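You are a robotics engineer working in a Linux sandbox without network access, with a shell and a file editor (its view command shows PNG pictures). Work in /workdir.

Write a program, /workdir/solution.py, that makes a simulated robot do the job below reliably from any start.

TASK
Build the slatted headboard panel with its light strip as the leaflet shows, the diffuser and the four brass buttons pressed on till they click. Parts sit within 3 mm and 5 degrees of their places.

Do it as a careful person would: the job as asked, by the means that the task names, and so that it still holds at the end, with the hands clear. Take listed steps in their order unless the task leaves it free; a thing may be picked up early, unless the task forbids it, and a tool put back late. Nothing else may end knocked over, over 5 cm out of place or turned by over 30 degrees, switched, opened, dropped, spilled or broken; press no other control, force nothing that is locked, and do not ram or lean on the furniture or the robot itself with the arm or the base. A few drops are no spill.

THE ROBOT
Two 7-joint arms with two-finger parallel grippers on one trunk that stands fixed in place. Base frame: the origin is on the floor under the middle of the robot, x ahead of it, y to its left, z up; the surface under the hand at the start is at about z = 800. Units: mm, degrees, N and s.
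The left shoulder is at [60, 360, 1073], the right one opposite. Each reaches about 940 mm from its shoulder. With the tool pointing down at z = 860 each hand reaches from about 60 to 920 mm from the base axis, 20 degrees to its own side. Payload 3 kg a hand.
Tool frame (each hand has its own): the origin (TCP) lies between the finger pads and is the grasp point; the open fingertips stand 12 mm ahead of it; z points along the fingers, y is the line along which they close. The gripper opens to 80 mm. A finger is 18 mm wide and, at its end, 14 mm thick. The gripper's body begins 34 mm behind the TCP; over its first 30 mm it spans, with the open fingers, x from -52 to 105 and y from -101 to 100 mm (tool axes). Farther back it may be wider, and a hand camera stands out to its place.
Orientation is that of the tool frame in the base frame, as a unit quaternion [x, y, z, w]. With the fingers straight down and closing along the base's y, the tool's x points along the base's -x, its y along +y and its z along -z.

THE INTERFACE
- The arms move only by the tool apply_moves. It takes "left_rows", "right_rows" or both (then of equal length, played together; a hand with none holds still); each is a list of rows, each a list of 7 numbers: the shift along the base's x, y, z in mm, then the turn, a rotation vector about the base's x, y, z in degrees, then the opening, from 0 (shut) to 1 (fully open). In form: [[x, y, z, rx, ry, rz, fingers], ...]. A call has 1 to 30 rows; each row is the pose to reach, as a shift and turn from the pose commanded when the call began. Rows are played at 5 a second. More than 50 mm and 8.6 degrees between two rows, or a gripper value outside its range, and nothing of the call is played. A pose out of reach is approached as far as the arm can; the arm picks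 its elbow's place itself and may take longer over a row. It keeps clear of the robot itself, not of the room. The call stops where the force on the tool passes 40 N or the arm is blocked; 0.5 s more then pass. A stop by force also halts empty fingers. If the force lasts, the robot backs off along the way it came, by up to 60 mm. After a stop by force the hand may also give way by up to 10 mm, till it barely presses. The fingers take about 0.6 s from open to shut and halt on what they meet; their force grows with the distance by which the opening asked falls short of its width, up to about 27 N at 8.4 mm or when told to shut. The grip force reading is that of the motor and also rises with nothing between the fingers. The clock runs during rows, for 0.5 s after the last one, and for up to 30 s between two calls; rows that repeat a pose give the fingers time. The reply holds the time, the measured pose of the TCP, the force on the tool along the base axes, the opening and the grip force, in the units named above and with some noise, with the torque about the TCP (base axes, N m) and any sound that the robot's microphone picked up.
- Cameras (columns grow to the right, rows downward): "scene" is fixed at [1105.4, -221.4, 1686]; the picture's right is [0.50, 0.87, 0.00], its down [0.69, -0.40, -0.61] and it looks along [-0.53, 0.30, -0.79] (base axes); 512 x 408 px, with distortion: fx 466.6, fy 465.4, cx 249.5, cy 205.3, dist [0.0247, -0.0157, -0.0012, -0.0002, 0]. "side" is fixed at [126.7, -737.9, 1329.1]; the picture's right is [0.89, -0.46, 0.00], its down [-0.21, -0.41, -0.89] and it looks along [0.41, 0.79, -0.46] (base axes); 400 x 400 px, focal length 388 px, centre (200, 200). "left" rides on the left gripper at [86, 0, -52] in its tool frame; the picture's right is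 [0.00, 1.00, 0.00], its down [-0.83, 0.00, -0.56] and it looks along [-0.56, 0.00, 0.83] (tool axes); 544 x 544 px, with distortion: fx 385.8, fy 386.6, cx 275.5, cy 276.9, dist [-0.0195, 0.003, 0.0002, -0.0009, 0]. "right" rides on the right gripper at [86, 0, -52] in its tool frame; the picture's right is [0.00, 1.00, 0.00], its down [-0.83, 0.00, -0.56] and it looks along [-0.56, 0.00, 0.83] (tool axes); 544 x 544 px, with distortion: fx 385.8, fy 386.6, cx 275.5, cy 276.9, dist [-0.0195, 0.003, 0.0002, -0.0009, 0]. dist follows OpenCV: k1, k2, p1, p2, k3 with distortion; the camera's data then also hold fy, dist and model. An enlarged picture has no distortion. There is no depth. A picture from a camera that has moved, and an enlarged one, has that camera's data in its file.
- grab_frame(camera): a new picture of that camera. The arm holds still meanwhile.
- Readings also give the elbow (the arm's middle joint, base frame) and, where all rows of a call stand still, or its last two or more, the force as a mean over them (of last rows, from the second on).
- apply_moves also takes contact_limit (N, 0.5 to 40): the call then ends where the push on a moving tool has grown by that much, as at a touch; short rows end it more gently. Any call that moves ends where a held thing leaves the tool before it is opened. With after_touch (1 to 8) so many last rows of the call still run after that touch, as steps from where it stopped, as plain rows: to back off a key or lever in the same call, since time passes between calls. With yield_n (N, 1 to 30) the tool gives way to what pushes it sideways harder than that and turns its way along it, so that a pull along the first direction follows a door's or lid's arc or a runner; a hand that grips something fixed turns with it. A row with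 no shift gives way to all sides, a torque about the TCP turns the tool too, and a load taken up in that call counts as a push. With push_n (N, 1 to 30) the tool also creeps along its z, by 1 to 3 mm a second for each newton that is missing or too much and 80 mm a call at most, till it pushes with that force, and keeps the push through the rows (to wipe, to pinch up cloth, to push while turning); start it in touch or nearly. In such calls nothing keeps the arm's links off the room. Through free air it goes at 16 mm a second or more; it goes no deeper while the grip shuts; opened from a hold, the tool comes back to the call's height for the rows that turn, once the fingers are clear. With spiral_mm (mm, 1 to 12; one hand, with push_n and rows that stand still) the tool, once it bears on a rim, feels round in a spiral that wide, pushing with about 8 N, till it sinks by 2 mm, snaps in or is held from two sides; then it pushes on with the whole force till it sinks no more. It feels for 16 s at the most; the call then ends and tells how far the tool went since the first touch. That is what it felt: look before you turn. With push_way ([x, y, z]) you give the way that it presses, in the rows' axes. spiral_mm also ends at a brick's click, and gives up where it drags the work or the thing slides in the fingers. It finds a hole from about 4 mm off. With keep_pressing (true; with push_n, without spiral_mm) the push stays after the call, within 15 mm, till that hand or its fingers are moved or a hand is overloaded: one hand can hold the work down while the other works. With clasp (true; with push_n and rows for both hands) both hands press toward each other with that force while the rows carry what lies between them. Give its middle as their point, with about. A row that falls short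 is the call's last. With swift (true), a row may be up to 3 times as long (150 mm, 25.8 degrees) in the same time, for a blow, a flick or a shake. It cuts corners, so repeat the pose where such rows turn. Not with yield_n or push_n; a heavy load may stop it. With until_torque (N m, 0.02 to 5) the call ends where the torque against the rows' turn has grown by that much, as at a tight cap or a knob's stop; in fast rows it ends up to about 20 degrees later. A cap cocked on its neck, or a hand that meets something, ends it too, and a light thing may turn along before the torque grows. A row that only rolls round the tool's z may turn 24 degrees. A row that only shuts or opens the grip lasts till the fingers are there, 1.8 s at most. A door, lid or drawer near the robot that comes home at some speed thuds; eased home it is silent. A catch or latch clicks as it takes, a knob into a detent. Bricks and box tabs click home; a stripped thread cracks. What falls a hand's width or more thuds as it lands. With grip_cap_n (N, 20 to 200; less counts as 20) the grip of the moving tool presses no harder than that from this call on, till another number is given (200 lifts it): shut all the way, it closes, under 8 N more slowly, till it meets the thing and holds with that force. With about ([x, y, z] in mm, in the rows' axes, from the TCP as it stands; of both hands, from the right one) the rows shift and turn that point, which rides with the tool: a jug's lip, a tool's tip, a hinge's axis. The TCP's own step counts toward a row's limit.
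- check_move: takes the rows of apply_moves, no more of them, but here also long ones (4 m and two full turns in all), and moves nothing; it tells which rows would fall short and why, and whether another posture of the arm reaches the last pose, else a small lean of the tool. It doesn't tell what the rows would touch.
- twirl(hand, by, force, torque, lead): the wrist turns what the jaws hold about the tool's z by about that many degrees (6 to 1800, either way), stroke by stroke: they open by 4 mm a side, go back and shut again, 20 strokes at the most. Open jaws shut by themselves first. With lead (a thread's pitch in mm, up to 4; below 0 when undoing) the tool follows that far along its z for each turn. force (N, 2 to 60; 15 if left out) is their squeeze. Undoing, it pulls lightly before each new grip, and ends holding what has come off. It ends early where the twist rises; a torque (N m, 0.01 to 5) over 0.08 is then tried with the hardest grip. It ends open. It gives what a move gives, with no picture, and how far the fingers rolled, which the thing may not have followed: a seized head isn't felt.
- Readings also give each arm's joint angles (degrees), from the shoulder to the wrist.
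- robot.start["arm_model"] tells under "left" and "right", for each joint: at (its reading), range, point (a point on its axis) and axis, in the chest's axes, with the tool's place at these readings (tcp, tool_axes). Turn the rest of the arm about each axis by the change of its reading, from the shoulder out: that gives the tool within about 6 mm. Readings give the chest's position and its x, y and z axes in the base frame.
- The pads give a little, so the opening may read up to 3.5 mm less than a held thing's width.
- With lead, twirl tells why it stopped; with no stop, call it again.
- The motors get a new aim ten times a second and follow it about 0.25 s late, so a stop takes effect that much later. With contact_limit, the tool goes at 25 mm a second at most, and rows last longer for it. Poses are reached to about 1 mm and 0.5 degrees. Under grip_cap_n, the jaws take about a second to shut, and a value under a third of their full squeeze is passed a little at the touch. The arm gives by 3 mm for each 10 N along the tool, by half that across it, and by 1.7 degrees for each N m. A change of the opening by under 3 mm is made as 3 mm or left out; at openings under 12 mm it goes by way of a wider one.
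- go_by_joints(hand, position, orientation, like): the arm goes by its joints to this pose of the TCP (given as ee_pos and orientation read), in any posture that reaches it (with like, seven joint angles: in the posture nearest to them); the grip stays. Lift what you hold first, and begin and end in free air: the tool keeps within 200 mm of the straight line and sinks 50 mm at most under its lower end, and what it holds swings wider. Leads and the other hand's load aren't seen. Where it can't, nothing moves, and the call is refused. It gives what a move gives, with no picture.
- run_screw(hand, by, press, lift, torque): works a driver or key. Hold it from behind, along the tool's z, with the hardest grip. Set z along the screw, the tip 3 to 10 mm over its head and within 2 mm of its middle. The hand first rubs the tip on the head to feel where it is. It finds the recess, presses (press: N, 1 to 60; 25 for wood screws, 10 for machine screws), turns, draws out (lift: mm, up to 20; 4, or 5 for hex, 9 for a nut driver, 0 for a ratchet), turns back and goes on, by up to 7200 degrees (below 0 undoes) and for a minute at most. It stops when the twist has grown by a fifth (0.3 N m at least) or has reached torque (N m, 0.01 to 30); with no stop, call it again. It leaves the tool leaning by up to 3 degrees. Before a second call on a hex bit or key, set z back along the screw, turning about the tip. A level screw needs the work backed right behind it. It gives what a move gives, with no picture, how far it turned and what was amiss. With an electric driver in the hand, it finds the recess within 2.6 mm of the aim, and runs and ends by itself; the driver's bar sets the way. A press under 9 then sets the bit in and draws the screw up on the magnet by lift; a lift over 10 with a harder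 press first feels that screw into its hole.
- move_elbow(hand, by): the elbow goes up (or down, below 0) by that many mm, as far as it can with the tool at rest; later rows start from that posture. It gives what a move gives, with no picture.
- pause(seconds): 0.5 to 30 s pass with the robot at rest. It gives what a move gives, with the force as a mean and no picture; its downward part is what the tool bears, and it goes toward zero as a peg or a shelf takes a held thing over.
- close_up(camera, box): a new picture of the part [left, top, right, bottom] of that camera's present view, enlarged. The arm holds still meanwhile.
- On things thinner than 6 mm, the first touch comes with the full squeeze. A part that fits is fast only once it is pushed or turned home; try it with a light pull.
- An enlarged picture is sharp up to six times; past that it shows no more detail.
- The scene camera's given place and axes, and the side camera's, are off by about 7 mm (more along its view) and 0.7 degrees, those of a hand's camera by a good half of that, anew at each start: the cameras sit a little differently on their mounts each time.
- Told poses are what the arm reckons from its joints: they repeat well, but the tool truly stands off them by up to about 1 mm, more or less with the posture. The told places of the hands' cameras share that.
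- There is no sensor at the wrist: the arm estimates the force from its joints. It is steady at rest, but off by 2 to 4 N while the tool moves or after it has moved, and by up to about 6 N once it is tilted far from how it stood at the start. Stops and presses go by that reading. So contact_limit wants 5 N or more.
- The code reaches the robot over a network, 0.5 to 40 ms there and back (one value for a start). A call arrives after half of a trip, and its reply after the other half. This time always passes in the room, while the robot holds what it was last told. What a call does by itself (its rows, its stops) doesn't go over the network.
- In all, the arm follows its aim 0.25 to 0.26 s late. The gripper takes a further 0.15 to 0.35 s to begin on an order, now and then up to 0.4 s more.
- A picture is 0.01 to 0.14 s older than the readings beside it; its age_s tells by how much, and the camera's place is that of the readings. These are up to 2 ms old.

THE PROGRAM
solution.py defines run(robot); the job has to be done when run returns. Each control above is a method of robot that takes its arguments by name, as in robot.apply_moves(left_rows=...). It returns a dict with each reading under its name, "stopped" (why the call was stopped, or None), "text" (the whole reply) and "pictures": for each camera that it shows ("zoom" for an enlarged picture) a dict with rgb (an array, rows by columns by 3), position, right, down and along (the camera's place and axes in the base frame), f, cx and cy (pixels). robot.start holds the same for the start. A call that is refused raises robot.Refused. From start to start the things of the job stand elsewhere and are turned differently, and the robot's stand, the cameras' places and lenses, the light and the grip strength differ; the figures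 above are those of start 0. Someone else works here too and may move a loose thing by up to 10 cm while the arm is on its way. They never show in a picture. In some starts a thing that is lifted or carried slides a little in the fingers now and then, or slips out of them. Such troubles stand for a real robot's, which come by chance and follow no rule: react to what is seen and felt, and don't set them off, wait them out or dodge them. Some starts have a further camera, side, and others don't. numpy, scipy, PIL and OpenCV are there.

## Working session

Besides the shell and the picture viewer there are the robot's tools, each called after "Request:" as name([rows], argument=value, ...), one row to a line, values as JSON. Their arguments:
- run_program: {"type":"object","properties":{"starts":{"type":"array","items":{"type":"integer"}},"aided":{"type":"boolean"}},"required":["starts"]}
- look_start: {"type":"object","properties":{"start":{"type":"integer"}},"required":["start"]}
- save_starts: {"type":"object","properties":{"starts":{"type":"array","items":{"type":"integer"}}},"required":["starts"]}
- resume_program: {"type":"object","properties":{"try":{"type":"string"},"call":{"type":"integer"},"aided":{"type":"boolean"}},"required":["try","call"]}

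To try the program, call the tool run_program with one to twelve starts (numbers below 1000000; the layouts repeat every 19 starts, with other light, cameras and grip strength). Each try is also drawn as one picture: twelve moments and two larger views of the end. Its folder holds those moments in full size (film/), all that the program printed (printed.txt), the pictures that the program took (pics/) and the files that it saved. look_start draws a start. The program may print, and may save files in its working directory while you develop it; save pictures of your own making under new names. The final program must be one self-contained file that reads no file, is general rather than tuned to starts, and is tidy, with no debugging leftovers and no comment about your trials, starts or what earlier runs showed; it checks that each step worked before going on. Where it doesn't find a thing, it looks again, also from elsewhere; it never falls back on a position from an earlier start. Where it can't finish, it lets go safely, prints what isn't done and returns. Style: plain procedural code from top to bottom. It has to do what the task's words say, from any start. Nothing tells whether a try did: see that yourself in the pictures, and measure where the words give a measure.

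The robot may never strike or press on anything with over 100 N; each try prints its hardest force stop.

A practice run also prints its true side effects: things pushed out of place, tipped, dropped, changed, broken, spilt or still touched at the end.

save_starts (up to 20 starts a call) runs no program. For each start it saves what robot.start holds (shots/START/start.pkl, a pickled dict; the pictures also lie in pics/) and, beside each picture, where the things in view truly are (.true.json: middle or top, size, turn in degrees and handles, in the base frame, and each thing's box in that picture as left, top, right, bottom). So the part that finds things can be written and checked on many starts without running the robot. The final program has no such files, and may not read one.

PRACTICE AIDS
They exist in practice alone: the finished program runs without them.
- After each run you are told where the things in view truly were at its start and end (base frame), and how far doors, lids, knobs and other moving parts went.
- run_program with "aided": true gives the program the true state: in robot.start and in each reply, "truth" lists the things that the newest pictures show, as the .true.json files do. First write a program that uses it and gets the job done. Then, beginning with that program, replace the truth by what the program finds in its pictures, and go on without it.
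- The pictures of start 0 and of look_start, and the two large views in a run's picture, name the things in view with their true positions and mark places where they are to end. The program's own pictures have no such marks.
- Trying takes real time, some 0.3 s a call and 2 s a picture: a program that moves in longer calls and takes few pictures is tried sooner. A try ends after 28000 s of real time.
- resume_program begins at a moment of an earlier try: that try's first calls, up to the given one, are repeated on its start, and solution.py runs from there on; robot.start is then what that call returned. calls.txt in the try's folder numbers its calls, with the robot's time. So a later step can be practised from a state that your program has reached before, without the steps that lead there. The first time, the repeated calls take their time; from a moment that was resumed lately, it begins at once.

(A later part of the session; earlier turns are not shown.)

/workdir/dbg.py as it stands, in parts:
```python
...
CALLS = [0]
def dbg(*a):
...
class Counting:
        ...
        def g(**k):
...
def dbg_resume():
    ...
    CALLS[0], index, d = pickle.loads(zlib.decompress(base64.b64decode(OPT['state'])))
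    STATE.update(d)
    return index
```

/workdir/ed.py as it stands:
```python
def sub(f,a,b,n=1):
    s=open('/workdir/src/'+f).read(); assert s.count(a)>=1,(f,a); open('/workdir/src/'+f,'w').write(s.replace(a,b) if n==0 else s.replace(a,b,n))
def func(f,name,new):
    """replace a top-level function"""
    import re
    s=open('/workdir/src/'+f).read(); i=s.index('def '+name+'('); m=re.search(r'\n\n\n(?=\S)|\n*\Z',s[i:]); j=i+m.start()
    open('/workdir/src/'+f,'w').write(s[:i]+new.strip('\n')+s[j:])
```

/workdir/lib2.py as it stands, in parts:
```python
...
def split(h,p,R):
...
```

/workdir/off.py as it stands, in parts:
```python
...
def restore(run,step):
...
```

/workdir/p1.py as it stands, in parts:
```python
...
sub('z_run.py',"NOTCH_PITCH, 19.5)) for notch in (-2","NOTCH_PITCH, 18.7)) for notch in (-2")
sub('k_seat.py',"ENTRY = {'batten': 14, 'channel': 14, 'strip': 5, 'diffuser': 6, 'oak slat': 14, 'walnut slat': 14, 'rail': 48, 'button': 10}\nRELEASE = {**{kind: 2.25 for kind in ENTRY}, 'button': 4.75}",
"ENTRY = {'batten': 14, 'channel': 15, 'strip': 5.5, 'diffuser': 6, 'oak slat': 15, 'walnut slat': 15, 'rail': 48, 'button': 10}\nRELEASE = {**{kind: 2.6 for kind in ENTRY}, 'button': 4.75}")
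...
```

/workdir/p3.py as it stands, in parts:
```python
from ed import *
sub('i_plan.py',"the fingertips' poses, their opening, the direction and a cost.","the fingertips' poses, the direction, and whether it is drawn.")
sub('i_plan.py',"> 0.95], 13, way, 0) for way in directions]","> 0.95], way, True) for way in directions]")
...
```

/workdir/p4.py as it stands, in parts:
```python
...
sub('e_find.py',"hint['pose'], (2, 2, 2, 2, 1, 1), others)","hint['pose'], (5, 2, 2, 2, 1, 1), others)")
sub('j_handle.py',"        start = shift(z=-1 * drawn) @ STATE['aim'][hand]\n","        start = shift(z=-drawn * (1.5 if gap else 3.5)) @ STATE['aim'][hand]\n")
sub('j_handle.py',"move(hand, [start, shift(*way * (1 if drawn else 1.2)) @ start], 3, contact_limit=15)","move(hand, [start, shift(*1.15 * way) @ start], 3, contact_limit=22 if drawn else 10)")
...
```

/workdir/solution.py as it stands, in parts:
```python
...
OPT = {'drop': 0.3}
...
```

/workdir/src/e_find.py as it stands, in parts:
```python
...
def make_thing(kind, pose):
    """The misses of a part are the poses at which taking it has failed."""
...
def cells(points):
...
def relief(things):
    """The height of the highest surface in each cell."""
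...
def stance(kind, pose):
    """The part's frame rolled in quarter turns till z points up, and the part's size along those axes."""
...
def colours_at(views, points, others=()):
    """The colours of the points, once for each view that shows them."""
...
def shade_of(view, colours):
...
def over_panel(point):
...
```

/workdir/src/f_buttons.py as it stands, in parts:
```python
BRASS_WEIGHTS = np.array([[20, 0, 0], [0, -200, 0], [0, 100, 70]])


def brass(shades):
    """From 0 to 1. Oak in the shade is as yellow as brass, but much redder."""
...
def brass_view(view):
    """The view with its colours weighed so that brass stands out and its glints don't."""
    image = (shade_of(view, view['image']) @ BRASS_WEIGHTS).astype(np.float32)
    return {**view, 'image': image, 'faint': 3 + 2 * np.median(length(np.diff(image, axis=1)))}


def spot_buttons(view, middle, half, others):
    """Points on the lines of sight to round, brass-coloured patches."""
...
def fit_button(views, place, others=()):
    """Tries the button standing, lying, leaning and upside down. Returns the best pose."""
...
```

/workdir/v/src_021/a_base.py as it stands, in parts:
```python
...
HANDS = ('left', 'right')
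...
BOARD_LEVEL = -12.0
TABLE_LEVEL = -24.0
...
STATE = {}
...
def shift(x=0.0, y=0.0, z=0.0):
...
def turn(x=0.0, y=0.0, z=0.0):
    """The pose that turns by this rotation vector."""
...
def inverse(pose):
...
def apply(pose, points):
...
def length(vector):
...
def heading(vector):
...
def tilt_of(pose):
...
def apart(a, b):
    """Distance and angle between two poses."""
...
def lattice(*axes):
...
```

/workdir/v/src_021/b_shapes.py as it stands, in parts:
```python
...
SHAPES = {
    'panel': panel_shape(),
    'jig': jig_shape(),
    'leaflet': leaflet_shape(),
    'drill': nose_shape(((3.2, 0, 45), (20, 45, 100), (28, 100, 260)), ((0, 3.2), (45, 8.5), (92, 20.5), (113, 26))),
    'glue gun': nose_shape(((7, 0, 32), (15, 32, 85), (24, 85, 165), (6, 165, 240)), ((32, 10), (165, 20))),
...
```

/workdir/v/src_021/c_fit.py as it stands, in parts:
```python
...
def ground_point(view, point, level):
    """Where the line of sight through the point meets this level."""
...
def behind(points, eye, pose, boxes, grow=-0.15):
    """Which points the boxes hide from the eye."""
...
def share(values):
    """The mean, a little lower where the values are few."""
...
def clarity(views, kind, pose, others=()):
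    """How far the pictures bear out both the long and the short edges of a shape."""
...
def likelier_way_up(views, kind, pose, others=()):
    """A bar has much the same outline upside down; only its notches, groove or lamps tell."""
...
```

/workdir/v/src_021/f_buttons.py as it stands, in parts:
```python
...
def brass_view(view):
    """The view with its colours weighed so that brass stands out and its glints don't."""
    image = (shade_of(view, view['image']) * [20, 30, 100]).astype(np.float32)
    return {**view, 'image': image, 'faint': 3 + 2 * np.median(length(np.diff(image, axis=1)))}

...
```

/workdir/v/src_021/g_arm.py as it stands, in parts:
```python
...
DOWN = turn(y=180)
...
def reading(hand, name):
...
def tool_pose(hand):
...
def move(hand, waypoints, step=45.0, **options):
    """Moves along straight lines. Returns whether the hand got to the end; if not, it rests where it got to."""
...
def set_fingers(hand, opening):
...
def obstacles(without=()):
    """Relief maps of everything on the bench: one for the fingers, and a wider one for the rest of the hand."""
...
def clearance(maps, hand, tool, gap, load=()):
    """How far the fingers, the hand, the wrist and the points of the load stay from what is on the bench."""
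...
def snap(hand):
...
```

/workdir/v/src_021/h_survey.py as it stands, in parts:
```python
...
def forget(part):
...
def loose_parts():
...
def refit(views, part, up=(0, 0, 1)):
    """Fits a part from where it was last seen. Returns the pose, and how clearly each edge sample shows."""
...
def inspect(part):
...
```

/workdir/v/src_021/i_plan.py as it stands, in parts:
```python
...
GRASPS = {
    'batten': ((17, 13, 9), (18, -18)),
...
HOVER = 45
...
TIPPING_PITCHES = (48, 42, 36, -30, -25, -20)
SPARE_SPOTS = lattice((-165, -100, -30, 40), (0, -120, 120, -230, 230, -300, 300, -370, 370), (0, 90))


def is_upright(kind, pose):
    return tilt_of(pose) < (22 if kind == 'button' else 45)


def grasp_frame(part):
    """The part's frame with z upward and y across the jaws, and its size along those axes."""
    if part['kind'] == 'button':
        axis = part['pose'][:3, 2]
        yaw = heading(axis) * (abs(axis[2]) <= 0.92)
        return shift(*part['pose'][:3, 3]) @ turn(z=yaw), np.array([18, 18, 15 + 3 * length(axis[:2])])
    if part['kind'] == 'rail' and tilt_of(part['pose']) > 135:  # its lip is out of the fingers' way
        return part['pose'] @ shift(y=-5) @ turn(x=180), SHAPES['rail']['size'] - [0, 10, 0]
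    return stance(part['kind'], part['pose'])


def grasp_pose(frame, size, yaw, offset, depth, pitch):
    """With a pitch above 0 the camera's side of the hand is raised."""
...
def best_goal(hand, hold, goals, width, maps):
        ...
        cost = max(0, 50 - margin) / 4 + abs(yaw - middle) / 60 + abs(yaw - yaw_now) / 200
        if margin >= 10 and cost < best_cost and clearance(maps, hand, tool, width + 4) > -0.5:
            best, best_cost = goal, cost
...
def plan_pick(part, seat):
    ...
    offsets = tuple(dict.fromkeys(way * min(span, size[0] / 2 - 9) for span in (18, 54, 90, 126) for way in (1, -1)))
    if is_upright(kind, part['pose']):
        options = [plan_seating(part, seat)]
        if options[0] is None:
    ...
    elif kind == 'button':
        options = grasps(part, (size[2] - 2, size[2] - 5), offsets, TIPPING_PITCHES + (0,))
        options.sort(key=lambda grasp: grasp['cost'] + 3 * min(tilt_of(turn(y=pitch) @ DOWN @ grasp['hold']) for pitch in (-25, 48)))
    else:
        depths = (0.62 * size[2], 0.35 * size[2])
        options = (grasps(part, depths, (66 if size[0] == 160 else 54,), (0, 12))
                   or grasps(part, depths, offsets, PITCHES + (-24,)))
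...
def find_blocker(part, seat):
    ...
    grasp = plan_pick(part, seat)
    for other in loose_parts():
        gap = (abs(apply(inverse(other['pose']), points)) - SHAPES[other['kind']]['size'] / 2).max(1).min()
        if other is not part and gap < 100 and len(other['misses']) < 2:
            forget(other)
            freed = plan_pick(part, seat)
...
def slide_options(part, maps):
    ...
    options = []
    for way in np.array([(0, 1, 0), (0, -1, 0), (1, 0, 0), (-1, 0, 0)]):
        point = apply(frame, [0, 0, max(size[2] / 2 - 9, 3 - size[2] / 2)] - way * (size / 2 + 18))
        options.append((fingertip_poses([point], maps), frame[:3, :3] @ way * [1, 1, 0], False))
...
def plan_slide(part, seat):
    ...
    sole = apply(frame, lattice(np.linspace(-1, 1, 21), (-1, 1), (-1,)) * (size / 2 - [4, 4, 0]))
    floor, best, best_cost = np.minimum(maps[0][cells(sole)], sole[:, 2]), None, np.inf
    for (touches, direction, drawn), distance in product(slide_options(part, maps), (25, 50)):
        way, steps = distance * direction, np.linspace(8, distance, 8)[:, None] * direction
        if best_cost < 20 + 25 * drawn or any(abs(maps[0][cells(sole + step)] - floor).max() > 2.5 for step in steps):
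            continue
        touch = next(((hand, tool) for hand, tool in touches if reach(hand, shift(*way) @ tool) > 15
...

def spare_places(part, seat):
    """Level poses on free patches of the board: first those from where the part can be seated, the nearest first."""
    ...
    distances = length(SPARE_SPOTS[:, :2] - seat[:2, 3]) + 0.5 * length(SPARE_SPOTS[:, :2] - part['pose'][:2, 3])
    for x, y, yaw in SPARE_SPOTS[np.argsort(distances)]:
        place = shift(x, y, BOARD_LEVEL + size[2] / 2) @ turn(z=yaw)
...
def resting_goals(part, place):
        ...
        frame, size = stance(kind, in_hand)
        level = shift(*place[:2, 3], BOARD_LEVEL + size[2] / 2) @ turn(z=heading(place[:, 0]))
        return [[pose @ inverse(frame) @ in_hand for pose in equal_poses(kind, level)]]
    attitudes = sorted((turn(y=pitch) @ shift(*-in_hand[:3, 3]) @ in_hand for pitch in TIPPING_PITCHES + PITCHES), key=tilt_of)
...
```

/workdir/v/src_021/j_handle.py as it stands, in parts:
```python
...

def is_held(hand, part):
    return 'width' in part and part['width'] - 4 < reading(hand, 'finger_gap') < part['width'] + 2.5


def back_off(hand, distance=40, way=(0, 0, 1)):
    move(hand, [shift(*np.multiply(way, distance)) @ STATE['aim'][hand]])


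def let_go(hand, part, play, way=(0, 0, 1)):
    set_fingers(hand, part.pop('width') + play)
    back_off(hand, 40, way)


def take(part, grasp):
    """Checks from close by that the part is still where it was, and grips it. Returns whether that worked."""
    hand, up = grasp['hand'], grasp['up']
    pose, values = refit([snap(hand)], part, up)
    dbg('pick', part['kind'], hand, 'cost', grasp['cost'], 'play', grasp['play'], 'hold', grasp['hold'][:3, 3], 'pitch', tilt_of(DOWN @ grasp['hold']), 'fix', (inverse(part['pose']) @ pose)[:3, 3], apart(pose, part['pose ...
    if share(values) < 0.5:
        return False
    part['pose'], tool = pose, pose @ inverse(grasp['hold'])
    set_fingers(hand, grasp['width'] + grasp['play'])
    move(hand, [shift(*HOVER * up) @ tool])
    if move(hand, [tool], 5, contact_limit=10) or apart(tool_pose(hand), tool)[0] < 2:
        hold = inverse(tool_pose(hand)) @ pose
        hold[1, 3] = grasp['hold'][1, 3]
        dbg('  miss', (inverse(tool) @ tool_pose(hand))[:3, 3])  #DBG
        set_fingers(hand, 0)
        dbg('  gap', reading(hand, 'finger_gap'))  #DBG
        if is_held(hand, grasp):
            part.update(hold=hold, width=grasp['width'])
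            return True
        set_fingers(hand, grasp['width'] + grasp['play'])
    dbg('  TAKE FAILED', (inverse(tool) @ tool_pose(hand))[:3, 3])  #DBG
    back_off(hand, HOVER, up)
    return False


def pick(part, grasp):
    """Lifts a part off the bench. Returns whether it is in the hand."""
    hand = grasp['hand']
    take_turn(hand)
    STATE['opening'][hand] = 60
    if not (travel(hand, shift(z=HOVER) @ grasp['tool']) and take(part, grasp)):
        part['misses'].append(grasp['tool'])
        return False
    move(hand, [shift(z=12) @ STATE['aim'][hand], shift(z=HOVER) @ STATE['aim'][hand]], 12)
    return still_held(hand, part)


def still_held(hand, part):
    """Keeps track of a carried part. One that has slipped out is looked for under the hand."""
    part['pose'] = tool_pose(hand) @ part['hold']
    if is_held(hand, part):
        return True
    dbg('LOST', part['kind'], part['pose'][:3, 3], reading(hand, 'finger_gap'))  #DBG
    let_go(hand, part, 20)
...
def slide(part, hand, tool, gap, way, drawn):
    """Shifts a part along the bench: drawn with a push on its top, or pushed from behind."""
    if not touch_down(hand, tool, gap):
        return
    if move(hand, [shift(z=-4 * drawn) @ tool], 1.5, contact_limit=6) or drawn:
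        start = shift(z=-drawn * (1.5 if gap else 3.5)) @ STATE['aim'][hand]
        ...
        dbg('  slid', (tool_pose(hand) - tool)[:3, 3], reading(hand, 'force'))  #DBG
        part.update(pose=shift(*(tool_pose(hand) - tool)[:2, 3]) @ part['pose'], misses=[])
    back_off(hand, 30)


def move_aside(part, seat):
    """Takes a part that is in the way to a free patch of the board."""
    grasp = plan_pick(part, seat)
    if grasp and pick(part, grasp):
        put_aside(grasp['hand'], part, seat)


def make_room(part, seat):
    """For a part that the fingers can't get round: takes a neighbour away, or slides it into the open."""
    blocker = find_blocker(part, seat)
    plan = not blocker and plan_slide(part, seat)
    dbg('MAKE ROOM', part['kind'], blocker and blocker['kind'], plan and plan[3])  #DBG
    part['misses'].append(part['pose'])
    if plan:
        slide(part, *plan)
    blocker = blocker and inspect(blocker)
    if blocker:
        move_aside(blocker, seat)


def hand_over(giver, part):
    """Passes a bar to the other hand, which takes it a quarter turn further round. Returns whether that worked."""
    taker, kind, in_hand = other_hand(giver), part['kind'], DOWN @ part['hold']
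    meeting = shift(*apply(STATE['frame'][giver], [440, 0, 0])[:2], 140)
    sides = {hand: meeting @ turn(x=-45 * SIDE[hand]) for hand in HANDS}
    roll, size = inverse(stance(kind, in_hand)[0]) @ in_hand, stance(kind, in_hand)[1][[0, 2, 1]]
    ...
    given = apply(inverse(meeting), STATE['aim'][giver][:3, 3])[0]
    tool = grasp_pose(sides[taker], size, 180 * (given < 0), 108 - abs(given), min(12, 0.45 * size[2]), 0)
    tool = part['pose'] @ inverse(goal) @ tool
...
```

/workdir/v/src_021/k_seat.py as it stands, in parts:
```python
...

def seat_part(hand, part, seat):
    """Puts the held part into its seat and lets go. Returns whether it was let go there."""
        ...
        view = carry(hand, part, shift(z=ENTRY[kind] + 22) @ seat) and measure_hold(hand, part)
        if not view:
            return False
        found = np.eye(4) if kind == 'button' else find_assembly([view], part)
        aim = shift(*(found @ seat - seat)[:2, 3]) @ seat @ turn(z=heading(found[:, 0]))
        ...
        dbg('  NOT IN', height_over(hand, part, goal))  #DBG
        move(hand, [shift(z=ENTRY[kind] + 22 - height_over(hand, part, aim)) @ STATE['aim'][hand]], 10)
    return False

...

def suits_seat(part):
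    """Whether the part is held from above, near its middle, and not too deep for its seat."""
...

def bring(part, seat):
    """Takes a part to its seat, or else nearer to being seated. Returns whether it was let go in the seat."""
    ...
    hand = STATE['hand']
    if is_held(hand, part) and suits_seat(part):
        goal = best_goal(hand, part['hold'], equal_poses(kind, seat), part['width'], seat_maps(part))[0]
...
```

View /workdir/v/a.png

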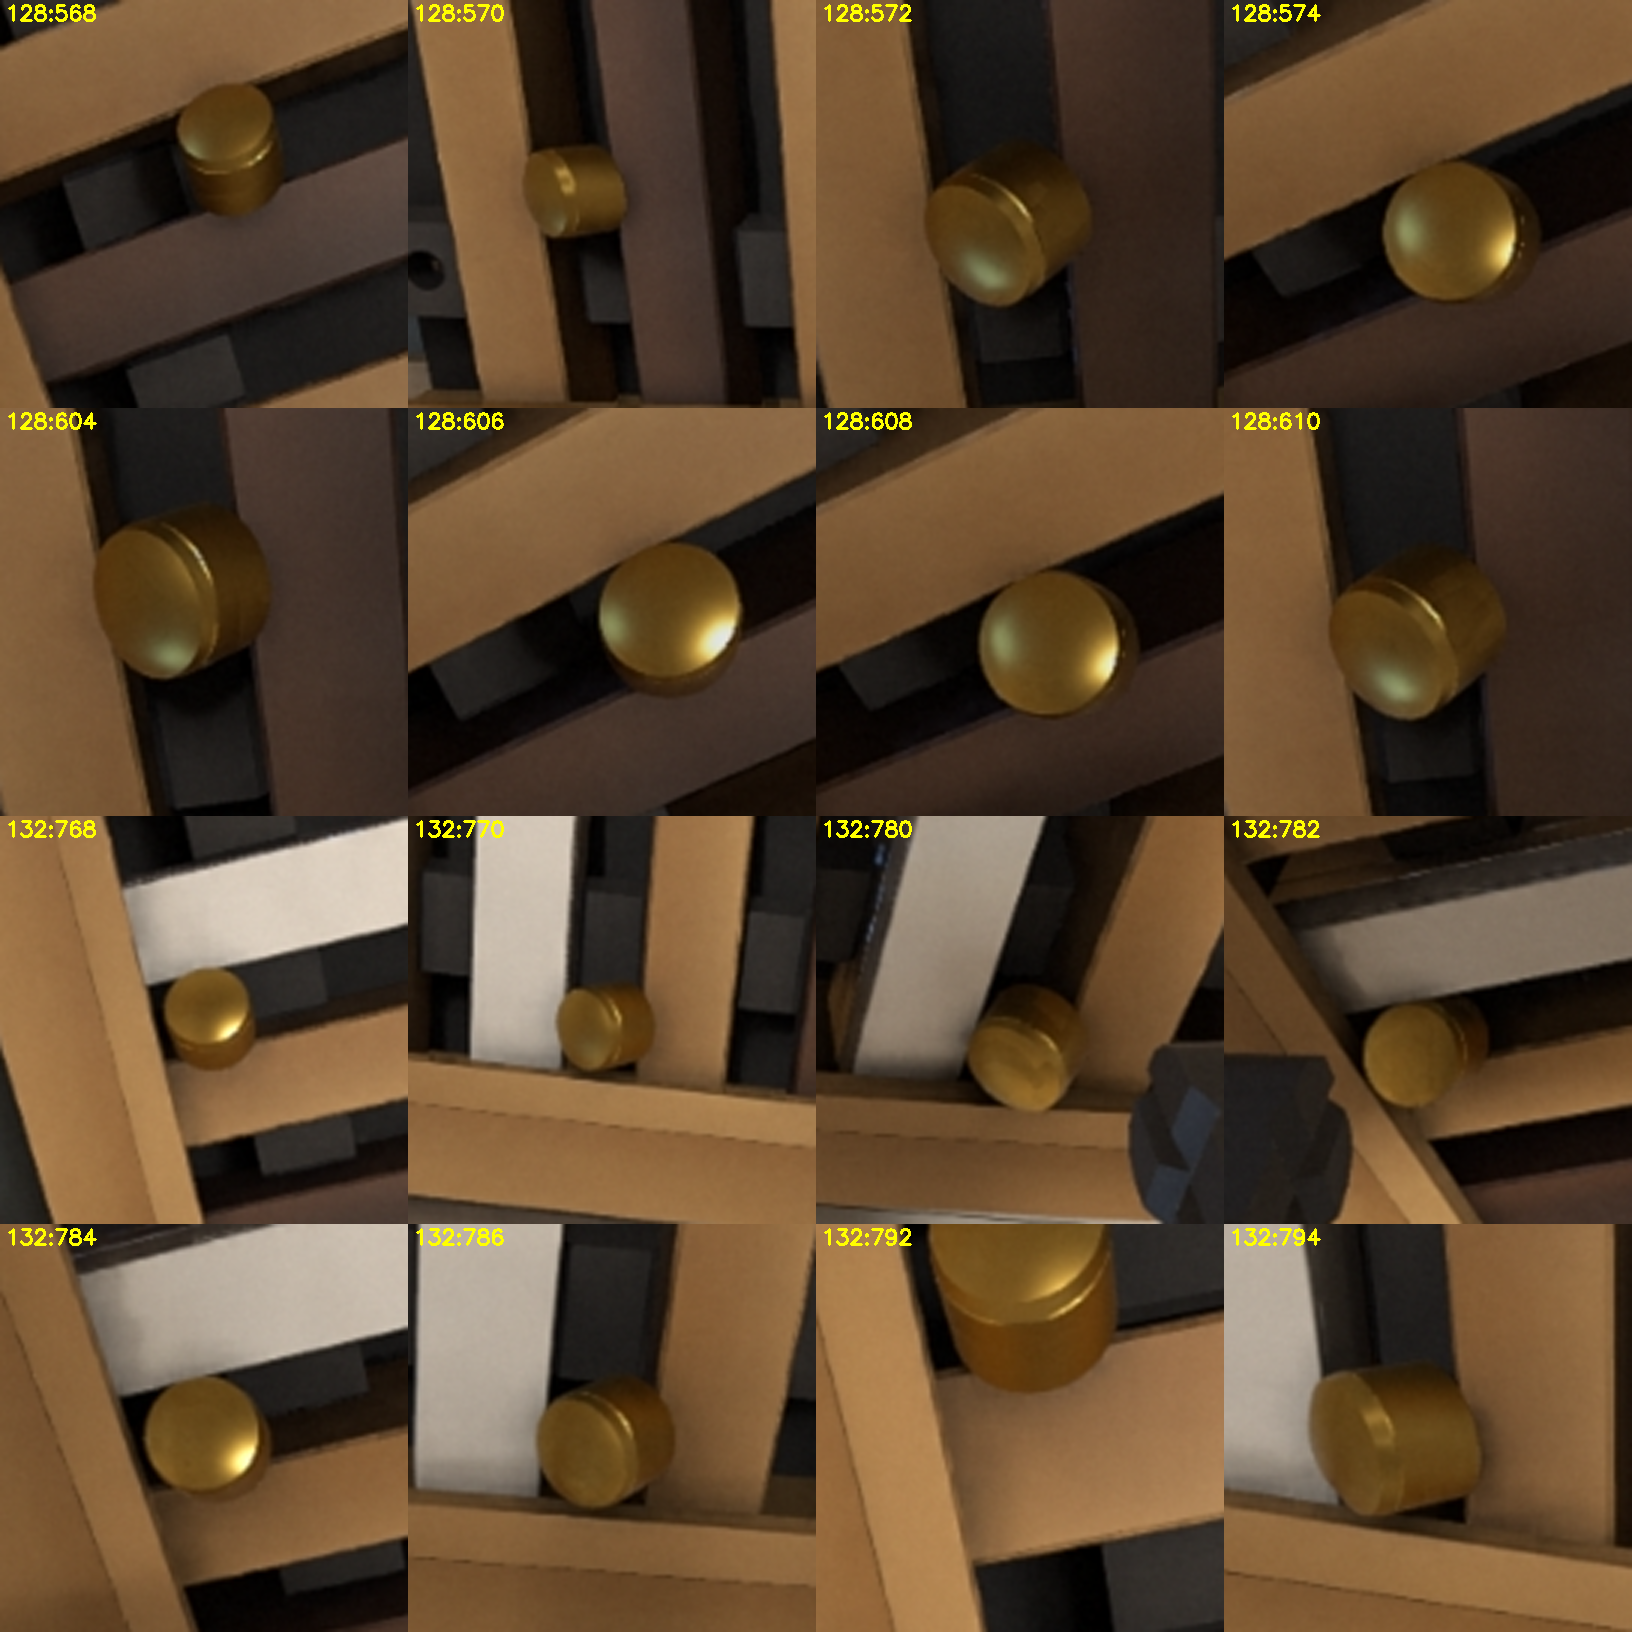

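```bash
cd /workdir; export OMP_NUM_THREADS=1; python - <<'E'
from ed import *
func('f_buttons.py','find_buttons','''
def find_buttons(views, middle, half, known):
    """The buttons that the views show around the middle, apart from the known things."""
    heights, others = relief([*STATE['fixed'], *known]), [*STATE['screens'], *known]
    heights = np.maximum(heights, cv2.morphologyEx(heights, cv2.MORPH_CLOSE, np.ones((9, 9))) - 4)  # it wedges in a gap
    masks = [other for other in others if other['kind'] != 'button' and not (other['placed'] and over_panel(middle))]
    tinted, found = [brass_view(view) for view in views], []

    def is_new(points, distance):
        buttons = [other for other in [*found, *known] if other['kind'] == 'button']
        return all(length(points - other['pose'][:3, 3]).min() > distance for other in buttons)

    for view in views:
        for spot in spot_buttons(view, middle, half, masks):
            sight = ground_point(view, spot, np.arange(70.0, TABLE_LEVEL, -1)[:, None])
            if not is_new(sight, 9):
                continue
            rests = abs(sight[:, 2] - 8 - heights[cells(sight)]) < 0.6
            place = sight[np.argmax(rests if rests.any() else sight[:, 2] - 8 < heights[cells(sight)])]
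            button = make_thing('button', fit_button(tinted, place, others))
            button['clarity'] = clarity(tinted, 'button', button['pose'], others)
            core = button['pose'][:3, 3] + lattice(*[(-4, 0, 4)] * 3)
            shades = np.vstack([shade_of(view, colours) for view, colours in zip(views, colours_at(views, core, others))])
            if button['clarity'] > 0.5 and share(brass(shades)) > 0.6 and is_new(button['pose'][:3, 3], 11):
                found.append(button)
    return found
''')
E
(python t37.py "[('021_start128',565,615)]" > v/o1.txt & python t37.py "[('021_start132',765,815)]" > v/o2.txt; wait); cat v/o1.txt v/o2.txt
```

```text
128 0570 old (25,-91,34 t34|0.82) | a (25,-91,34 t43|0.78) | b (25,-91,34 t43|0.77)
128 0574 old (24,-91,36 t36|0.81) | a (25,-91,36 t37|0.82) | b (24,-91,36 t37|0.83)
128 0578 old (24,-91,36 t36|0.84) | a (25,-91,35 t37|0.83) | b (24,-91,36 t37|0.81)
128 0582 old  | a  | b 
128 0586 old (24,-91,37 t42|0.85) | a (24,-91,37 t42|0.85) | b (25,-91,37 t34|0.86)
128 0590 old  | a  | b 
128 0594 old  | a  | b 
128 0598 old (24,-91,37 t44|0.82) | a (24,-91,35 t34|0.75) | b (24,-91,35 t35|0.75)
128 0602 old (25,-91,36 t35|0.86) | a (24,-91,36 t36|0.84) | b (24,-91,35 t31|0.82)
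128 0606 old (24,-91,35 t33|0.83) | a (24,-91,36 t36|0.83) | b (24,-91,36 t35|0.81)
128 0610 old (25,-91,35 t32|0.80) | a (25,-91,36 t36|0.84) | b (25,-91,35 t34|0.86)
128 0614 old (24,-91,36 t33|0.80) | a (25,-91,36 t35|0.83) | b (24,-91,36 t37|0.82)
132 0770 old (61,18,36 t41|0.87) | a (61,18,36 t40|0.85) | b (62,18,35 t37|0.83)
132 0774 old  | a  | b 
132 0778 old  | a  | b 
132 0782 old (55,17,39 t41|0.65) | a (52,14,41 t43|0.59) | b (52,14,42 t44|0.60)
132 0786 old (62,19,35 t30|0.82) | a (62,18,35 t31|0.81) | b (62,18,36 t33|0.79)
132 0790 old (62,19,35 t31|0.87) | a (62,19,36 t34|0.79) | b (62,18,35 t29|0.79)
132 0794 old (62,21,36 t37|0.68) | a (62,21,35 t34|0.68) | b (62,21,34 t32|0.69)
132 0800 old (62,19,35 t32|0.82) | a (62,19,35 t31|0.81) | b (62,19,36 t38|0.76)
132 0804 old (62,19,35 t31|0.88) | a (62,19,35 t30|0.85) | b (61,19,35 t36|0.76)
132 0808 old (62,19,35 t32|0.88) | a (62,19,35 t32|0.83) | b (62,19,35 t33|0.80)
132 0812 old (62,19,34 t30|0.88) | a (62,19,35 t30|0.83) | b (61,19,36 t38|0.76)
```

```bash
cd /workdir; export OMP_NUM_THREADS=1; python - <<'E'
from ed import *
sub('f_buttons.py',"BRASS_WEIGHTS = np.array([[20, 0, 0], [0, -200, 0], [0, 100, 70]])\n\n\n","")
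sub('f_buttons.py',"@ BRASS_WEIGHTS)","* [20, 30, 100])")

# --- planning
sub('i_plan.py',"SPARE_SPOTS =","SIDEWAYS = np.array([(0, 1, 0), (0, -1, 0), (1, 0, 0), (-1, 0, 0)])\nSPARE_SPOTS =")
func('i_plan.py','is_upright','''
def is_upright(kind, pose):
    return tilt_of(pose) < (22 if kind == 'button' else 45)


def lean_of(kind, pose):
    """How far a bar is rolled off its side, where that is too far for the hand to follow; else 0."""
    frame = stance(kind, pose)[0]
    roll = np.degrees(np.arctan2(frame[2, 1], frame[2, 2]))
    return roll if kind != 'button' and abs(roll) > 18 else 0.0
''')
func('i_plan.py','grasp_frame','''
def grasp_frame(part):
    """The part's frame with z upward and y across the jaws, and its size along those axes."""
    kind, pose = part['kind'], part['pose']
    if kind == 'button':
        yaw = heading(pose[:, 2]) * (abs(pose[2, 2]) <= 0.92)
        return shift(*pose[:3, 3]) @ turn(z=yaw), np.array([18, 18, 15 + 3 * length(pose[:2, 2])])
    (frame, size), upright = stance(kind, pose), turn(x=-lean_of(kind, pose))
    if kind == 'rail' and tilt_of(pose) > 162:  # its lip is out of the fingers' way
        return frame @ shift(y=5), size - [0, 10, 0]
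    return frame @ upright, abs(upright[:3, :3]) @ size
''')
sub('i_plan.py',"    if is_upright(kind, part['pose']):\n        options = [plan_seating","    if is_upright(kind, part['pose']) and not lean_of(kind, part['pose']):\n        options = [plan_seating")
sub('i_plan.py',"(size[2] - 2, size[2] - 5), offsets","(size[2] - 2, size[2] - 5, size[2] - 7), offsets")
sub('i_plan.py',"""        depths = (0.62 * size[2], 0.35 * size[2])
""","""        depths = (0.62 * size[2], (0.5 if lean_of(kind, part['pose']) else 0.35) * size[2])
""")
sub('i_plan.py',"""    for way in np.array([(0, 1, 0), (0, -1, 0), (1, 0, 0), (-1, 0, 0)]):
        point""","""    for way in SIDEWAYS:
        point""")
sub('i_plan.py','''def spare_places(''','''def plan_nudge(part):
    """The same for a push on the part's top edge: first toward upright, and after each miss from another side."""
    (frame, size), maps = grasp_frame(part), obstacles([part])
    sides = sorted(SIDEWAYS, key=lambda side: frame[:3, :3] @ side @ part['pose'][:3, 2])
    for side, depth in product(np.roll(sides, -len(part['misses']), 0), (9, 6, 3.5)):
        way = 28 * frame[:3, :3] @ side * [1, 1, 0]
        for hand, tool in fingertip_poses([apply(frame, [0, 0, size[2] / 2 - depth] - side * (size / 2 + 18))], maps):
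            if all(clearance(maps, hand, shift(*done * way) @ tool, 0) > 0 for done in np.linspace(0.2, 1.15, 6)):
                return hand, tool, 0, way, False
    return None


def spare_places(''')
sub('i_plan.py',"""    for x, y, yaw in SPARE_SPOTS[np.argsort(distances)]:""","""    for other in loose_parts():
        if other['misses'] and other is not part:  # it needs the room
            distances += 5 * np.maximum(230 - length(SPARE_SPOTS[:, :2] - other['pose'][:2, 3]), 0)
    for x, y, yaw in SPARE_SPOTS[np.argsort(distances)]:""")
sub('i_plan.py',"""        level = shift(*place[:2, 3], BOARD_LEVEL + size[2] / 2) @ turn(z=heading(place[:, 0]))
""","""        fingertips = apply(inverse(frame) @ DOWN, [(-9, 0, 12), (9, 0, 12)])[:, 2].min()
        level = shift(*place[:2, 3], BOARD_LEVEL + max(size[2] / 2, -fingertips)) @ turn(z=heading(place[:, 0]))
""")

# --- handling
func('j_handle.py','is_held','''
def is_held(hand, part):
    return 'width' in part and 2.5 < reading(hand, 'finger_gap') < part['width'] + 2.5


def squared(kind, hold, gap):
    """The hold of a bar once the pads have rolled it flat: onto its nearer side, unless the gap tells otherwise."""
    roll, size = heading(hold[1, 1:3]), SHAPES[kind]['size']
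    quarter = min(range(-2, 3), key=lambda quarter: abs(roll - 90 * quarter) / 10 + abs(size[1 + quarter % 2] - gap))
    return hold @ turn(x=roll - 90 * quarter)
''')
func('j_handle.py','take','''
def take(part, grasp):
    """Checks from close by that the part is still where it was, and grips it. Returns whether that worked."""
    kind, hand, up, width = part['kind'], grasp['hand'], grasp['up'], grasp['width']
    pose, values = refit([snap(hand)], part, up)
    dbg('pick', kind, hand, 'cost', grasp['cost'], 'play', grasp['play'], 'hold', grasp['hold'][:3, 3], 'pitch', tilt_of(DOWN @ grasp['hold']), 'fix', (inverse(part['pose']) @ pose)[:3, 3], apart(pose, part['pose'])[1], 'support', values.mean(), len(values))  #DBG
    if share(values) < 0.5:
        return False
    part['pose'], tool = pose, pose @ inverse(grasp['hold'])
    set_fingers(hand, width + grasp['play'])
    move(hand, [shift(*HOVER * up) @ tool])
    if move(hand, [tool], 5, contact_limit=10) or apart(tool_pose(hand), tool)[0] < 2:
        hold = inverse(tool_pose(hand)) @ pose
        hold[1, 3] = grasp['hold'][1, 3]
        dbg('  miss', (inverse(tool) @ tool_pose(hand))[:3, 3])  #DBG
        set_fingers(hand, 0)
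        gap, leant = reading(hand, 'finger_gap'), kind != 'button' and abs(hold[1, :3]).max() < 0.96
        dbg('  gap', gap, leant)  #DBG
        if (3 if leant else width - 4) < gap < width + 2.5:
            part.update(hold=squared(kind, hold, gap) if leant else hold, width=min(width, gap + 2))
            return True
        set_fingers(hand, width + grasp['play'])
    dbg('  TAKE FAILED', (inverse(tool) @ tool_pose(hand))[:3, 3])  #DBG
    back_off(hand, HOVER, up)
    return False


def lift(hand, part, height):
    """Raises the held part, at first with care. One that sticks is let go. Returns whether it is up and in the hand."""
    start = STATE['aim'][hand]
    if move(hand, [shift(z=14) @ start], 5, contact_limit=25) and is_held(hand, part):
        move(hand, [shift(z=max(height, 14)) @ start], 12)
    elif is_held(hand, part):
        dbg('  STUCK', (tool_pose(hand) - start)[:3, 3], reading(hand, 'force'))  #DBG
        move(hand, [start], 5, contact_limit=10)
        let_go(hand, part, 3.5)
        part['misses'].append(start)
        return False
    return still_held(hand, part)
''')
sub('j_handle.py',"""    move(hand, [shift(z=12) @ STATE['aim'][hand], shift(z=HOVER) @ STATE['aim'][hand]], 12)
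    return still_held(hand, part)
""","""    return lift(hand, part, HOVER)
""")
sub('j_handle.py',"""        part.update(pose=shift(*(tool_pose(hand) - tool)[:2, 3]) @ part['pose'], misses=[])
""","")
sub('j_handle.py',"""    \"\"\"Shifts a part along the bench: drawn with a push on its top, or pushed from behind.\"\"\"
    if not touch_down(hand, tool, gap):
        return
""","""    \"\"\"Shifts a part along the bench: drawn with a push on its top, or pushed from behind.\"\"\"
    if not touch_down(hand, tool, gap):
        return
""")
func('j_handle.py','slide','''
def slide(hand, tool, gap, way, drawn):
    """Shifts a part along the bench, drawn with a push on its top or pushed from behind. Returns the fingers' way."""
    travelled = np.zeros(2)
    if touch_down(hand, tool, gap):
        if move(hand, [shift(z=-4 * drawn) @ tool], 1.5, contact_limit=6) or drawn:
            start = shift(z=-drawn * (1.5 if gap else 3.5)) @ STATE['aim'][hand]
            dbg('SLIDE', way, drawn, 'touch', tool_pose(hand)[2, 3] - tool[2, 3], reading(hand, 'force'))  #DBG
            move(hand, [start, shift(*1.15 * way) @ start], 3, contact_limit=22 if drawn else 10)
            dbg('  slid', (tool_pose(hand) - tool)[:3, 3], reading(hand, 'force'))  #DBG
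            travelled = (tool_pose(hand) - tool)[:2, 3]
        back_off(hand, 30)
    return travelled
''')
func('j_handle.py','move_aside','''
def move_aside(part, seat):
    """Takes a part that is in the way to a free patch of the board."""
    grasp = plan_pick(part, seat)
    if grasp and pick(part, grasp):
        put_aside(grasp['hand'], part, seat)
''')
func('j_handle.py','make_room','''
def make_room(part, seat):
    """For a part that the fingers can't get round: takes a neighbour away, slides it into the open, or nudges it."""
    blocker = find_blocker(part, seat)
    plan = not blocker and plan_slide(part, seat)
    nudge = not blocker and not plan and plan_nudge(part)
    dbg('MAKE ROOM', part['kind'], blocker and blocker['kind'], plan and plan[3], nudge and nudge[3])  #DBG
    part['misses'].append(part['pose'])
    if plan:
        part.update(pose=shift(*slide(*plan)) @ part['pose'], misses=[])
    elif nudge:
        slide(*nudge)
    elif blocker:
        blocker['misses'].append(blocker['pose'])
        blocker = inspect(blocker)
        if blocker:
            move_aside(blocker, seat)
''')
sub('k_seat.py',"""        if not view:
            return False
        found =""","""        if view and kind in ('channel', 'oak slat', 'walnut slat'):
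            part['hold'] = inverse(view['tool']) @ likelier_way_up([view], kind, part['pose'])
        if view and not suits_seat(hand, part): dbg('  UNSUITED', tilt_of(DOWN @ part['hold']), part['hold'][:3, 3], reading(hand, 'finger_gap'))  #DBG
        if not view or not suits_seat(hand, part):
            return False
        found =""")
sub('k_seat.py',"""        move(hand, [shift(z=ENTRY[kind] + 22 - height_over(hand, part, aim)) @ STATE['aim'][hand]], 10)
    return False""","""        if not lift(hand, part, ENTRY[kind] + 22 - height_over(hand, part, aim)):
            break
    return False""")
s=open('src/k_seat.py').read()
i=s.index('def suits_seat'); j=s.index('def bring')
s=s[:i]+s[j:]
s=s.replace('def seat_part(','''def suits_seat(hand, part):
    """Whether the part is held by its sides from above, near its middle, and not too deep for its seat."""
    kind, tool, size = part['kind'], inverse(part['hold']), SHAPES[part['kind']]['size']
    depth = size[2] / 2 - apply(tool, [(-9, 0, 12), (9, 0, 12)])[:, 2].min()
    return (-4 < reading(hand, 'finger_gap') - size[1] < 2 and tilt_of(DOWN @ part['hold']) < 42
            and abs(tool[2, 1]) < 0.12 and abs(tool[0, 3]) < 62 and depth < GRASPS[kind][0][0] + 3)


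def seat_part(''')
open('src/k_seat.py','w').write(s)
sub('k_seat.py',"if is_held(hand, part) and suits_seat(part):","if is_held(hand, part) and suits_seat(hand, part):")
sub('k_seat.py',"""    if is_held(hand, part):
        put_aside(hand, part, seat)
    return False""","""    if 'width' in part and still_held(hand, part):
        put_aside(hand, part, seat)
    return False""")
E
grep -h "hold change" runs/019_*/log.txt runs/021_*/log.txt | python -c "
import sys,re,numpy as np
A=np.array([[float(x) for x in re.findall(r'-?\d+\.?\d*',l.split('change')[1])[:6]] for l in sys.stdin]); print(len(A)); print(np.percentile(A,[0,1,10,50,90,99,100],axis=0).round(1))"
```

```text
443
[[-5.4 -7.1 -8.5 -3.1 -4.4 -2.5]
 [-1.7 -2.  -3.3 -1.5 -2.5 -0.8]
 [-0.9 -0.8 -0.8 -0.3 -0.5 -0.3]
 [ 0.  -0.  -0.   0.   0.   0. ]
 [ 0.9  0.6  0.6  0.4  0.5  0.2]
 [ 1.7  1.2  1.6  1.8  3.8  0.6]
 [14.8  6.6 10.8  3.6  7.1  6.1]]
```

```bash
cd /workdir; export OMP_NUM_THREADS=1; python - <<'E'
from ed import *
sub('i_plan.py',"clearance(maps, hand, tool, width + 4) > -0.5","clearance(maps, hand, tool, width + 4) > 0.5")
sub('i_plan.py',"max(size[2] / 2, -fingertips)","max(size[2] / 2, 1.5 - fingertips)")
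sub('j_handle.py',"min(12, 0.45 * size[2])","min(10.5, 0.45 * size[2])")
E
cat > t39.py <<'E'
from off import *
for run,kind,true in (('021_start124','walnut slat',shift(10.7,-74,30.4)@turn(z=5.5)@turn(x=126.7)),('021_start129','walnut slat',shift(0.4,71.8,23.8)@turn(x=-36.5)),('021_start127','batten',None),
   ('021_start128','button',shift(24.5,-91,35.7)@turn(x=36)),('021_start132','button',shift(62,18.5,35.5)@turn(x=32))):
    c,step,_=pickle.loads(zlib.decompress(open(f'runs/{run}/state_99.z','rb').read())); restore(run,99); seat=STEPS[step][1]
    loose=[p for p in loose_parts() if p['kind']==kind]
    if true is None: part=loose[0]
    else:
        for p in loose:
            if over_panel(p['pose'][:3,3]): forget(p)
        part=make_thing(kind,true); part['clarity']=.8; STATE['parts'].append(part)
    part['misses']=[]
    t=time.time(); g=plan_pick(part,seat)
    print(run,part['pose'][:3,3],'lean',lean_of(kind,part['pose']),grasp_frame(part)[1],g and (g['hand'],round(g['cost']),g['play'],g['hold'][:3,3],round(tilt_of(DOWN@g['hold'])),round(tilt_of(DOWN@g['tool']))),round(time.time()-t,1))
    if g and lean_of(kind,part['pose']): print('   squared',tilt_of(DOWN@squared(kind,g['hold'],21)),squared(kind,g['hold'],21)[1,:3],abs(g['hold'][1,:3]).max())
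    t=time.time(); p=plan_slide(part,seat); print('   slide',p and (p[0],p[1][:3,3],round(heading(p[1][:,0])),p[2:]),round(time.time()-t,1))
    for k in range(4):
        t=time.time(); p=plan_nudge(part); part['misses'].append(np.eye(4)); print('   nudge',p and (p[0],p[1][:3,3],round(heading(p[1][:,0])),p[3]),round(time.time()-t,1))
# upside-down rail frame
for yaw in (0,180):
  p=make_thing('rail',shift(0,0,7)@turn(z=yaw)@turn(x=180)); f,s=grasp_frame(p); print(f[:3,3],(p['pose']@shift(y=-5))[:3,3],s,tilt_of(f))
E
python t39.py
```

```text
021_start124 [ 10.7 -74.   30.4] lean 36.699999999999996 [160.    33.6   32.17] None 0.8
   slide None 0.4
   nudge ('left', array([  14.04, -108.64,   49.49]), 180, array([-2.68, 27.87, -0.  ])) 0.1
   nudge ('left', array([108.25, -64.61,  49.49]), 180, array([-27.87,  -2.68,   0.  ])) 0.1
   nudge ('left', array([-86.85, -83.39,  49.49]), 180, array([27.87,  2.68,  0.  ])) 0.1
   nudge ('left', array([  7.36, -39.36,  49.49]), 180, array([  2.68, -27.87,   0.  ])) 0.1
021_start129 [ 0.4 71.8 23.8] lean -36.49999999999999 [160.    32.14  33.6 ] None 0.7
   slide None 0.4
   nudge ('left', array([  0.4 , 105.87,  46.6 ]), 180, array([  0., -28.,   0.])) 0.1
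   nudge ('left', array([-97.6,  71.8,  43.6]), 180, array([28.,  0.,  0.])) 0.1
   nudge ('left', array([98.4, 71.8, 43.6]), 180, array([-28.,   0.,   0.])) 0.1
   nudge ('left', array([ 0.4 , 37.73, 46.6 ]), 180, array([ 0., 28., -0.])) 0.1
021_start127 [ -18.51 -206.74    2.69] lean 23.32954560067013 [295.    28.12  27.08] ('right', 0, 16, array([-54.  ,  -0.  ,   8.75]), 23, 0) 0.1
   squared 0.0 [-0.  1.  0.] 0.9182422890758497
   slide ('left', array([ -26.3 , -175.64,   19.22]), 180, (0, array([  6.09, -24.25,   0.  ]), False)) 0.5
   nudge ('left', array([ -10.69, -237.83,   19.22]), 180, array([-6.82, 27.16, -0.  ])) 0.1
   nudge ('left', array([-179.01, -247.03,   19.61]), 180, array([27.16,  6.82, -0.  ])) 0.1
   nudge ('left', array([ 142.02, -166.44,   18.84]), 180, array([-27.16,  -6.82,   0.  ])) 0.1
   nudge ('left', array([ -26.3 , -175.64,   19.22]), 180, array([  6.82, -27.16,   0.  ])) 0.1
021_start128 [ 24.5 -91.   35.7] lean 0.0 [18.   18.   16.76] ('right', 16, 16, array([ 0.  ,  0.  , 10.62]), 36, 0) 0.2
   slide None 0.1
   nudge ('left', array([  24.5 , -118.  ,   47.08]), 180, array([-0., 28.,  0.])) 0.1
   nudge ('left', array([ -2.5 , -91.  ,  47.08]), 180, array([28.,  0.,  0.])) 0.1
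   nudge ('left', array([ 51.5 , -91.  ,  47.08]), 180, array([-28.,  -0.,   0.])) 0.1
   nudge ('left', array([ 24.5 , -64.  ,  47.08]), 180, array([  0., -28.,   0.])) 0.1
021_start132 [62.  18.5 35.5] lean 0.0 [18.   18.   16.59] None 0.2
   slide None 0.1
   nudge ('left', array([62.  , -8.5 , 52.29]), 180, array([-0., 28.,  0.])) 0.1
   nudge ('left', array([35.  , 18.5 , 52.29]), 180, array([28.,  0.,  0.])) 0.3
   nudge ('left', array([89.  , 18.5 , 52.29]), 180, array([-28.,  -0.,   0.])) 0.1
   nudge ('left', array([62.  , 45.5 , 52.29]), 180, array([  0., -28.,   0.])) 0.1
[0. 5. 7.] [0. 5. 7.] [300.  22.  38.] 0.0
[-0. -5.  7.] [-0. -5.  7.] [300.  22.  38.] 0.0
```

```bash
cd /workdir; export OMP_NUM_THREADS=1; python - <<'E'
from ed import *
sub('i_plan.py',"""    floor, best, best_cost = np.minimum(maps[0][cells(sole)], sole[:, 2]), None, np.inf
""","""    floor, best, best_cost = np.clip(maps[0][cells(sole)] - sole[:, 2], -3, 0), None, np.inf
""")
sub('i_plan.py',"""        if best_cost < 20 + 25 * drawn or any(abs(maps[0][cells(sole + step)] - floor).max() > 2.5 for step in steps):
""","""        unevenness = abs(np.maximum(maps[0][cells(sole + steps[:, None])] - sole[:, 2], -3) - floor).max()
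        if best_cost < 20 + 25 * drawn or unevenness > 2.5:
""")
s=open('dbg.py').read()
s=s.replace("    STATE.update(d)\n","    STATE.update(d)\n    if 'at' in OPT:\n        CALLS[0] = OPT['at']; STATE['reply'] = STATE['robot'].start; STATE['aim'] = {h: tool_pose(h) for h in HANDS}\n        STATE['hand'] = min(HANDS, key=lambda h: length(tool_pose(h)[:2, 3]))\n")
open('dbg.py','w').write(s)
E
python t39.py | grep -v nudge; python t24.py | grep slide; python build.py resume=021_start127:1 at=88 stop=2
```

```text
021_start124 [ 10.7 -74.   30.4] lean 36.699999999999996 [160.    33.6   32.17] None 0.8
   slide None 0.4
021_start129 [ 0.4 71.8 23.8] lean -36.49999999999999 [160.    32.14  33.6 ] None 0.8
   slide None 0.4
021_start127 [ -18.51 -206.74    2.69] lean 23.32954560067013 [295.    28.12  27.08] ('right', 0, 16, array([-54.  ,  -0.  ,   8.75]), 23, 0) 0.1
   squared 0.0 [-0.  1.  0.] 0.9182422890758497
   slide ('left', array([ -26.3 , -175.64,   19.22]), 180, (0, array([  6.09, -24.25,   0.  ]), False)) 0.5
021_start128 [ 24.5 -91.   35.7] lean 0.0 [18.   18.   16.76] ('right', 16, 16, array([ 0.  ,  0.  , 10.62]), 36, 0) 0.2
   slide None 0.1
021_start132 [62.  18.5 35.5] lean 0.0 [18.   18.   16.59] None 0.1
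   slide None 0.1
[0. 5. 7.] [0. 5. 7.] [300.  22.  38.] 0.0
[-0. -5.  7.] [-0. -5.  7.] [300.  22.  38.] 0.0
   slide ('right', array([ 153.7, -367.7,    1.8]), -105, (13, array([25.,  0.,  0.]), True)) 0.9
   slide None 2.3
   slide ('left', array([196.51, 278.65,  15.38]), 90, (0, array([  6.47, -24.15,   0.  ]), True)) 5.3
resume 021_start127 call 73
```

```bash
cd /workdir; export OMP_NUM_THREADS=1; python - <<'E'
from ed import *
func('i_plan.py','plan_nudge','''
def plan_nudge(part, seat):
    """The same for a push on the part's top edge: toward the open or toward upright, and after each miss another way."""
    (frame, size), maps = grasp_frame(part), obstacles([part])
    pushes = [(side, 28 * frame[:3, :3] @ side * [1, 1, 0]) for side in SIDEWAYS]
    pushes.sort(key=lambda push: (not supposing(part, shift(*push[1]) @ part['pose'], plan_pick, seat),
                                  push[1] @ part['pose'][:3, 2]))
    first = len(part['misses']) % len(pushes)
    for (side, way), depth in product(pushes[first:] + pushes[:first], (9, 6, 3.5)):
        for hand, tool in fingertip_poses([apply(frame, [0, 0, size[2] / 2 - depth] - side * (size / 2 + 18))], maps):
            if all(clearance(maps, hand, shift(*done * way) @ tool, 0) > 0 for done in np.linspace(0.2, 1.15, 6)):
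                return hand, tool, 0, way, False
    return None
''')
sub('j_handle.py','plan_nudge(part)','plan_nudge(part, seat)')
E
sed -i 's/plan_nudge(part)/plan_nudge(part,seat)/' t39.py; python t39.py | grep -E "^021|nudge"; python build.py resume=021_start127:1 at=88 stop=2
```

```text
021_start124 [ 10.7 -74.   30.4] lean 36.699999999999996 [160.    33.6   32.17] None 0.8
   nudge ('left', array([-86.85, -83.39,  49.49]), 180, array([27.87,  2.68,  0.  ])) 1.8
   nudge ('left', array([  7.36, -39.36,  49.49]), 180, array([  2.68, -27.87,   0.  ])) 1.9
   nudge ('left', array([  14.04, -108.64,   49.49]), 180, array([-2.68, 27.87, -0.  ])) 1.9
   nudge ('left', array([108.25, -64.61,  49.49]), 180, array([-27.87,  -2.68,   0.  ])) 2.0
021_start129 [ 0.4 71.8 23.8] lean -36.49999999999999 [160.    32.14  33.6 ] None 0.8
   nudge ('left', array([-97.6,  71.8,  43.6]), 180, array([28.,  0.,  0.])) 2.6
   nudge ('left', array([98.4, 71.8, 43.6]), 180, array([-28.,   0.,   0.])) 2.7
   nudge ('left', array([ 0.4 , 37.73, 46.6 ]), 180, array([ 0., 28., -0.])) 2.7
   nudge ('left', array([  0.4 , 105.87,  46.6 ]), 180, array([  0., -28.,   0.])) 2.6
021_start127 [ -18.51 -206.74    2.69] lean 23.32954560067013 [295.    28.12  27.08] ('right', 0, 16, array([-54.  ,  -0.  ,   8.75]), 23, 0) 0.1
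   nudge ('left', array([ -10.69, -237.83,   19.22]), 180, array([-6.82, 27.16, -0.  ])) 0.4
   nudge ('left', array([ 142.02, -166.44,   18.84]), 180, array([-27.16,  -6.82,   0.  ])) 0.4
   nudge ('left', array([-179.01, -247.03,   19.61]), 180, array([27.16,  6.82, -0.  ])) 0.4
   nudge ('left', array([ -26.3 , -175.64,   19.22]), 180, array([  6.82, -27.16,   0.  ])) 0.4
021_start128 [ 24.5 -91.   35.7] lean 0.0 [18.   18.   16.76] ('right', 16, 16, array([ 0.  ,  0.  , 10.62]), 36, 0) 0.2
   nudge ('left', array([  24.5 , -118.  ,   47.08]), 180, array([-0., 28.,  0.])) 0.7
   nudge ('left', array([ 51.5 , -91.  ,  47.08]), 180, array([-28.,  -0.,   0.])) 0.7
   nudge ('left', array([ 24.5 , -64.  ,  47.08]), 180, array([  0., -28.,   0.])) 0.7
   nudge ('left', array([ -2.5 , -91.  ,  47.08]), 180, array([28.,  0.,  0.])) 0.7
021_start132 [62.  18.5 35.5] lean 0.0 [18.   18.   16.59] None 0.1
   nudge ('left', array([89.  , 18.5 , 52.29]), 180, array([-28.,  -0.,   0.])) 0.7
   nudge ('left', array([62.  , -8.5 , 52.29]), 180, array([-0., 28.,  0.])) 0.7
   nudge ('left', array([35.  , 18.5 , 52.29]), 180, array([28.,  0.,  0.])) 0.9
   nudge ('left', array([62.  , 45.5 , 52.29]), 180, array([  0., -28.,   0.])) 0.8
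resume 021_start127 call 73
```

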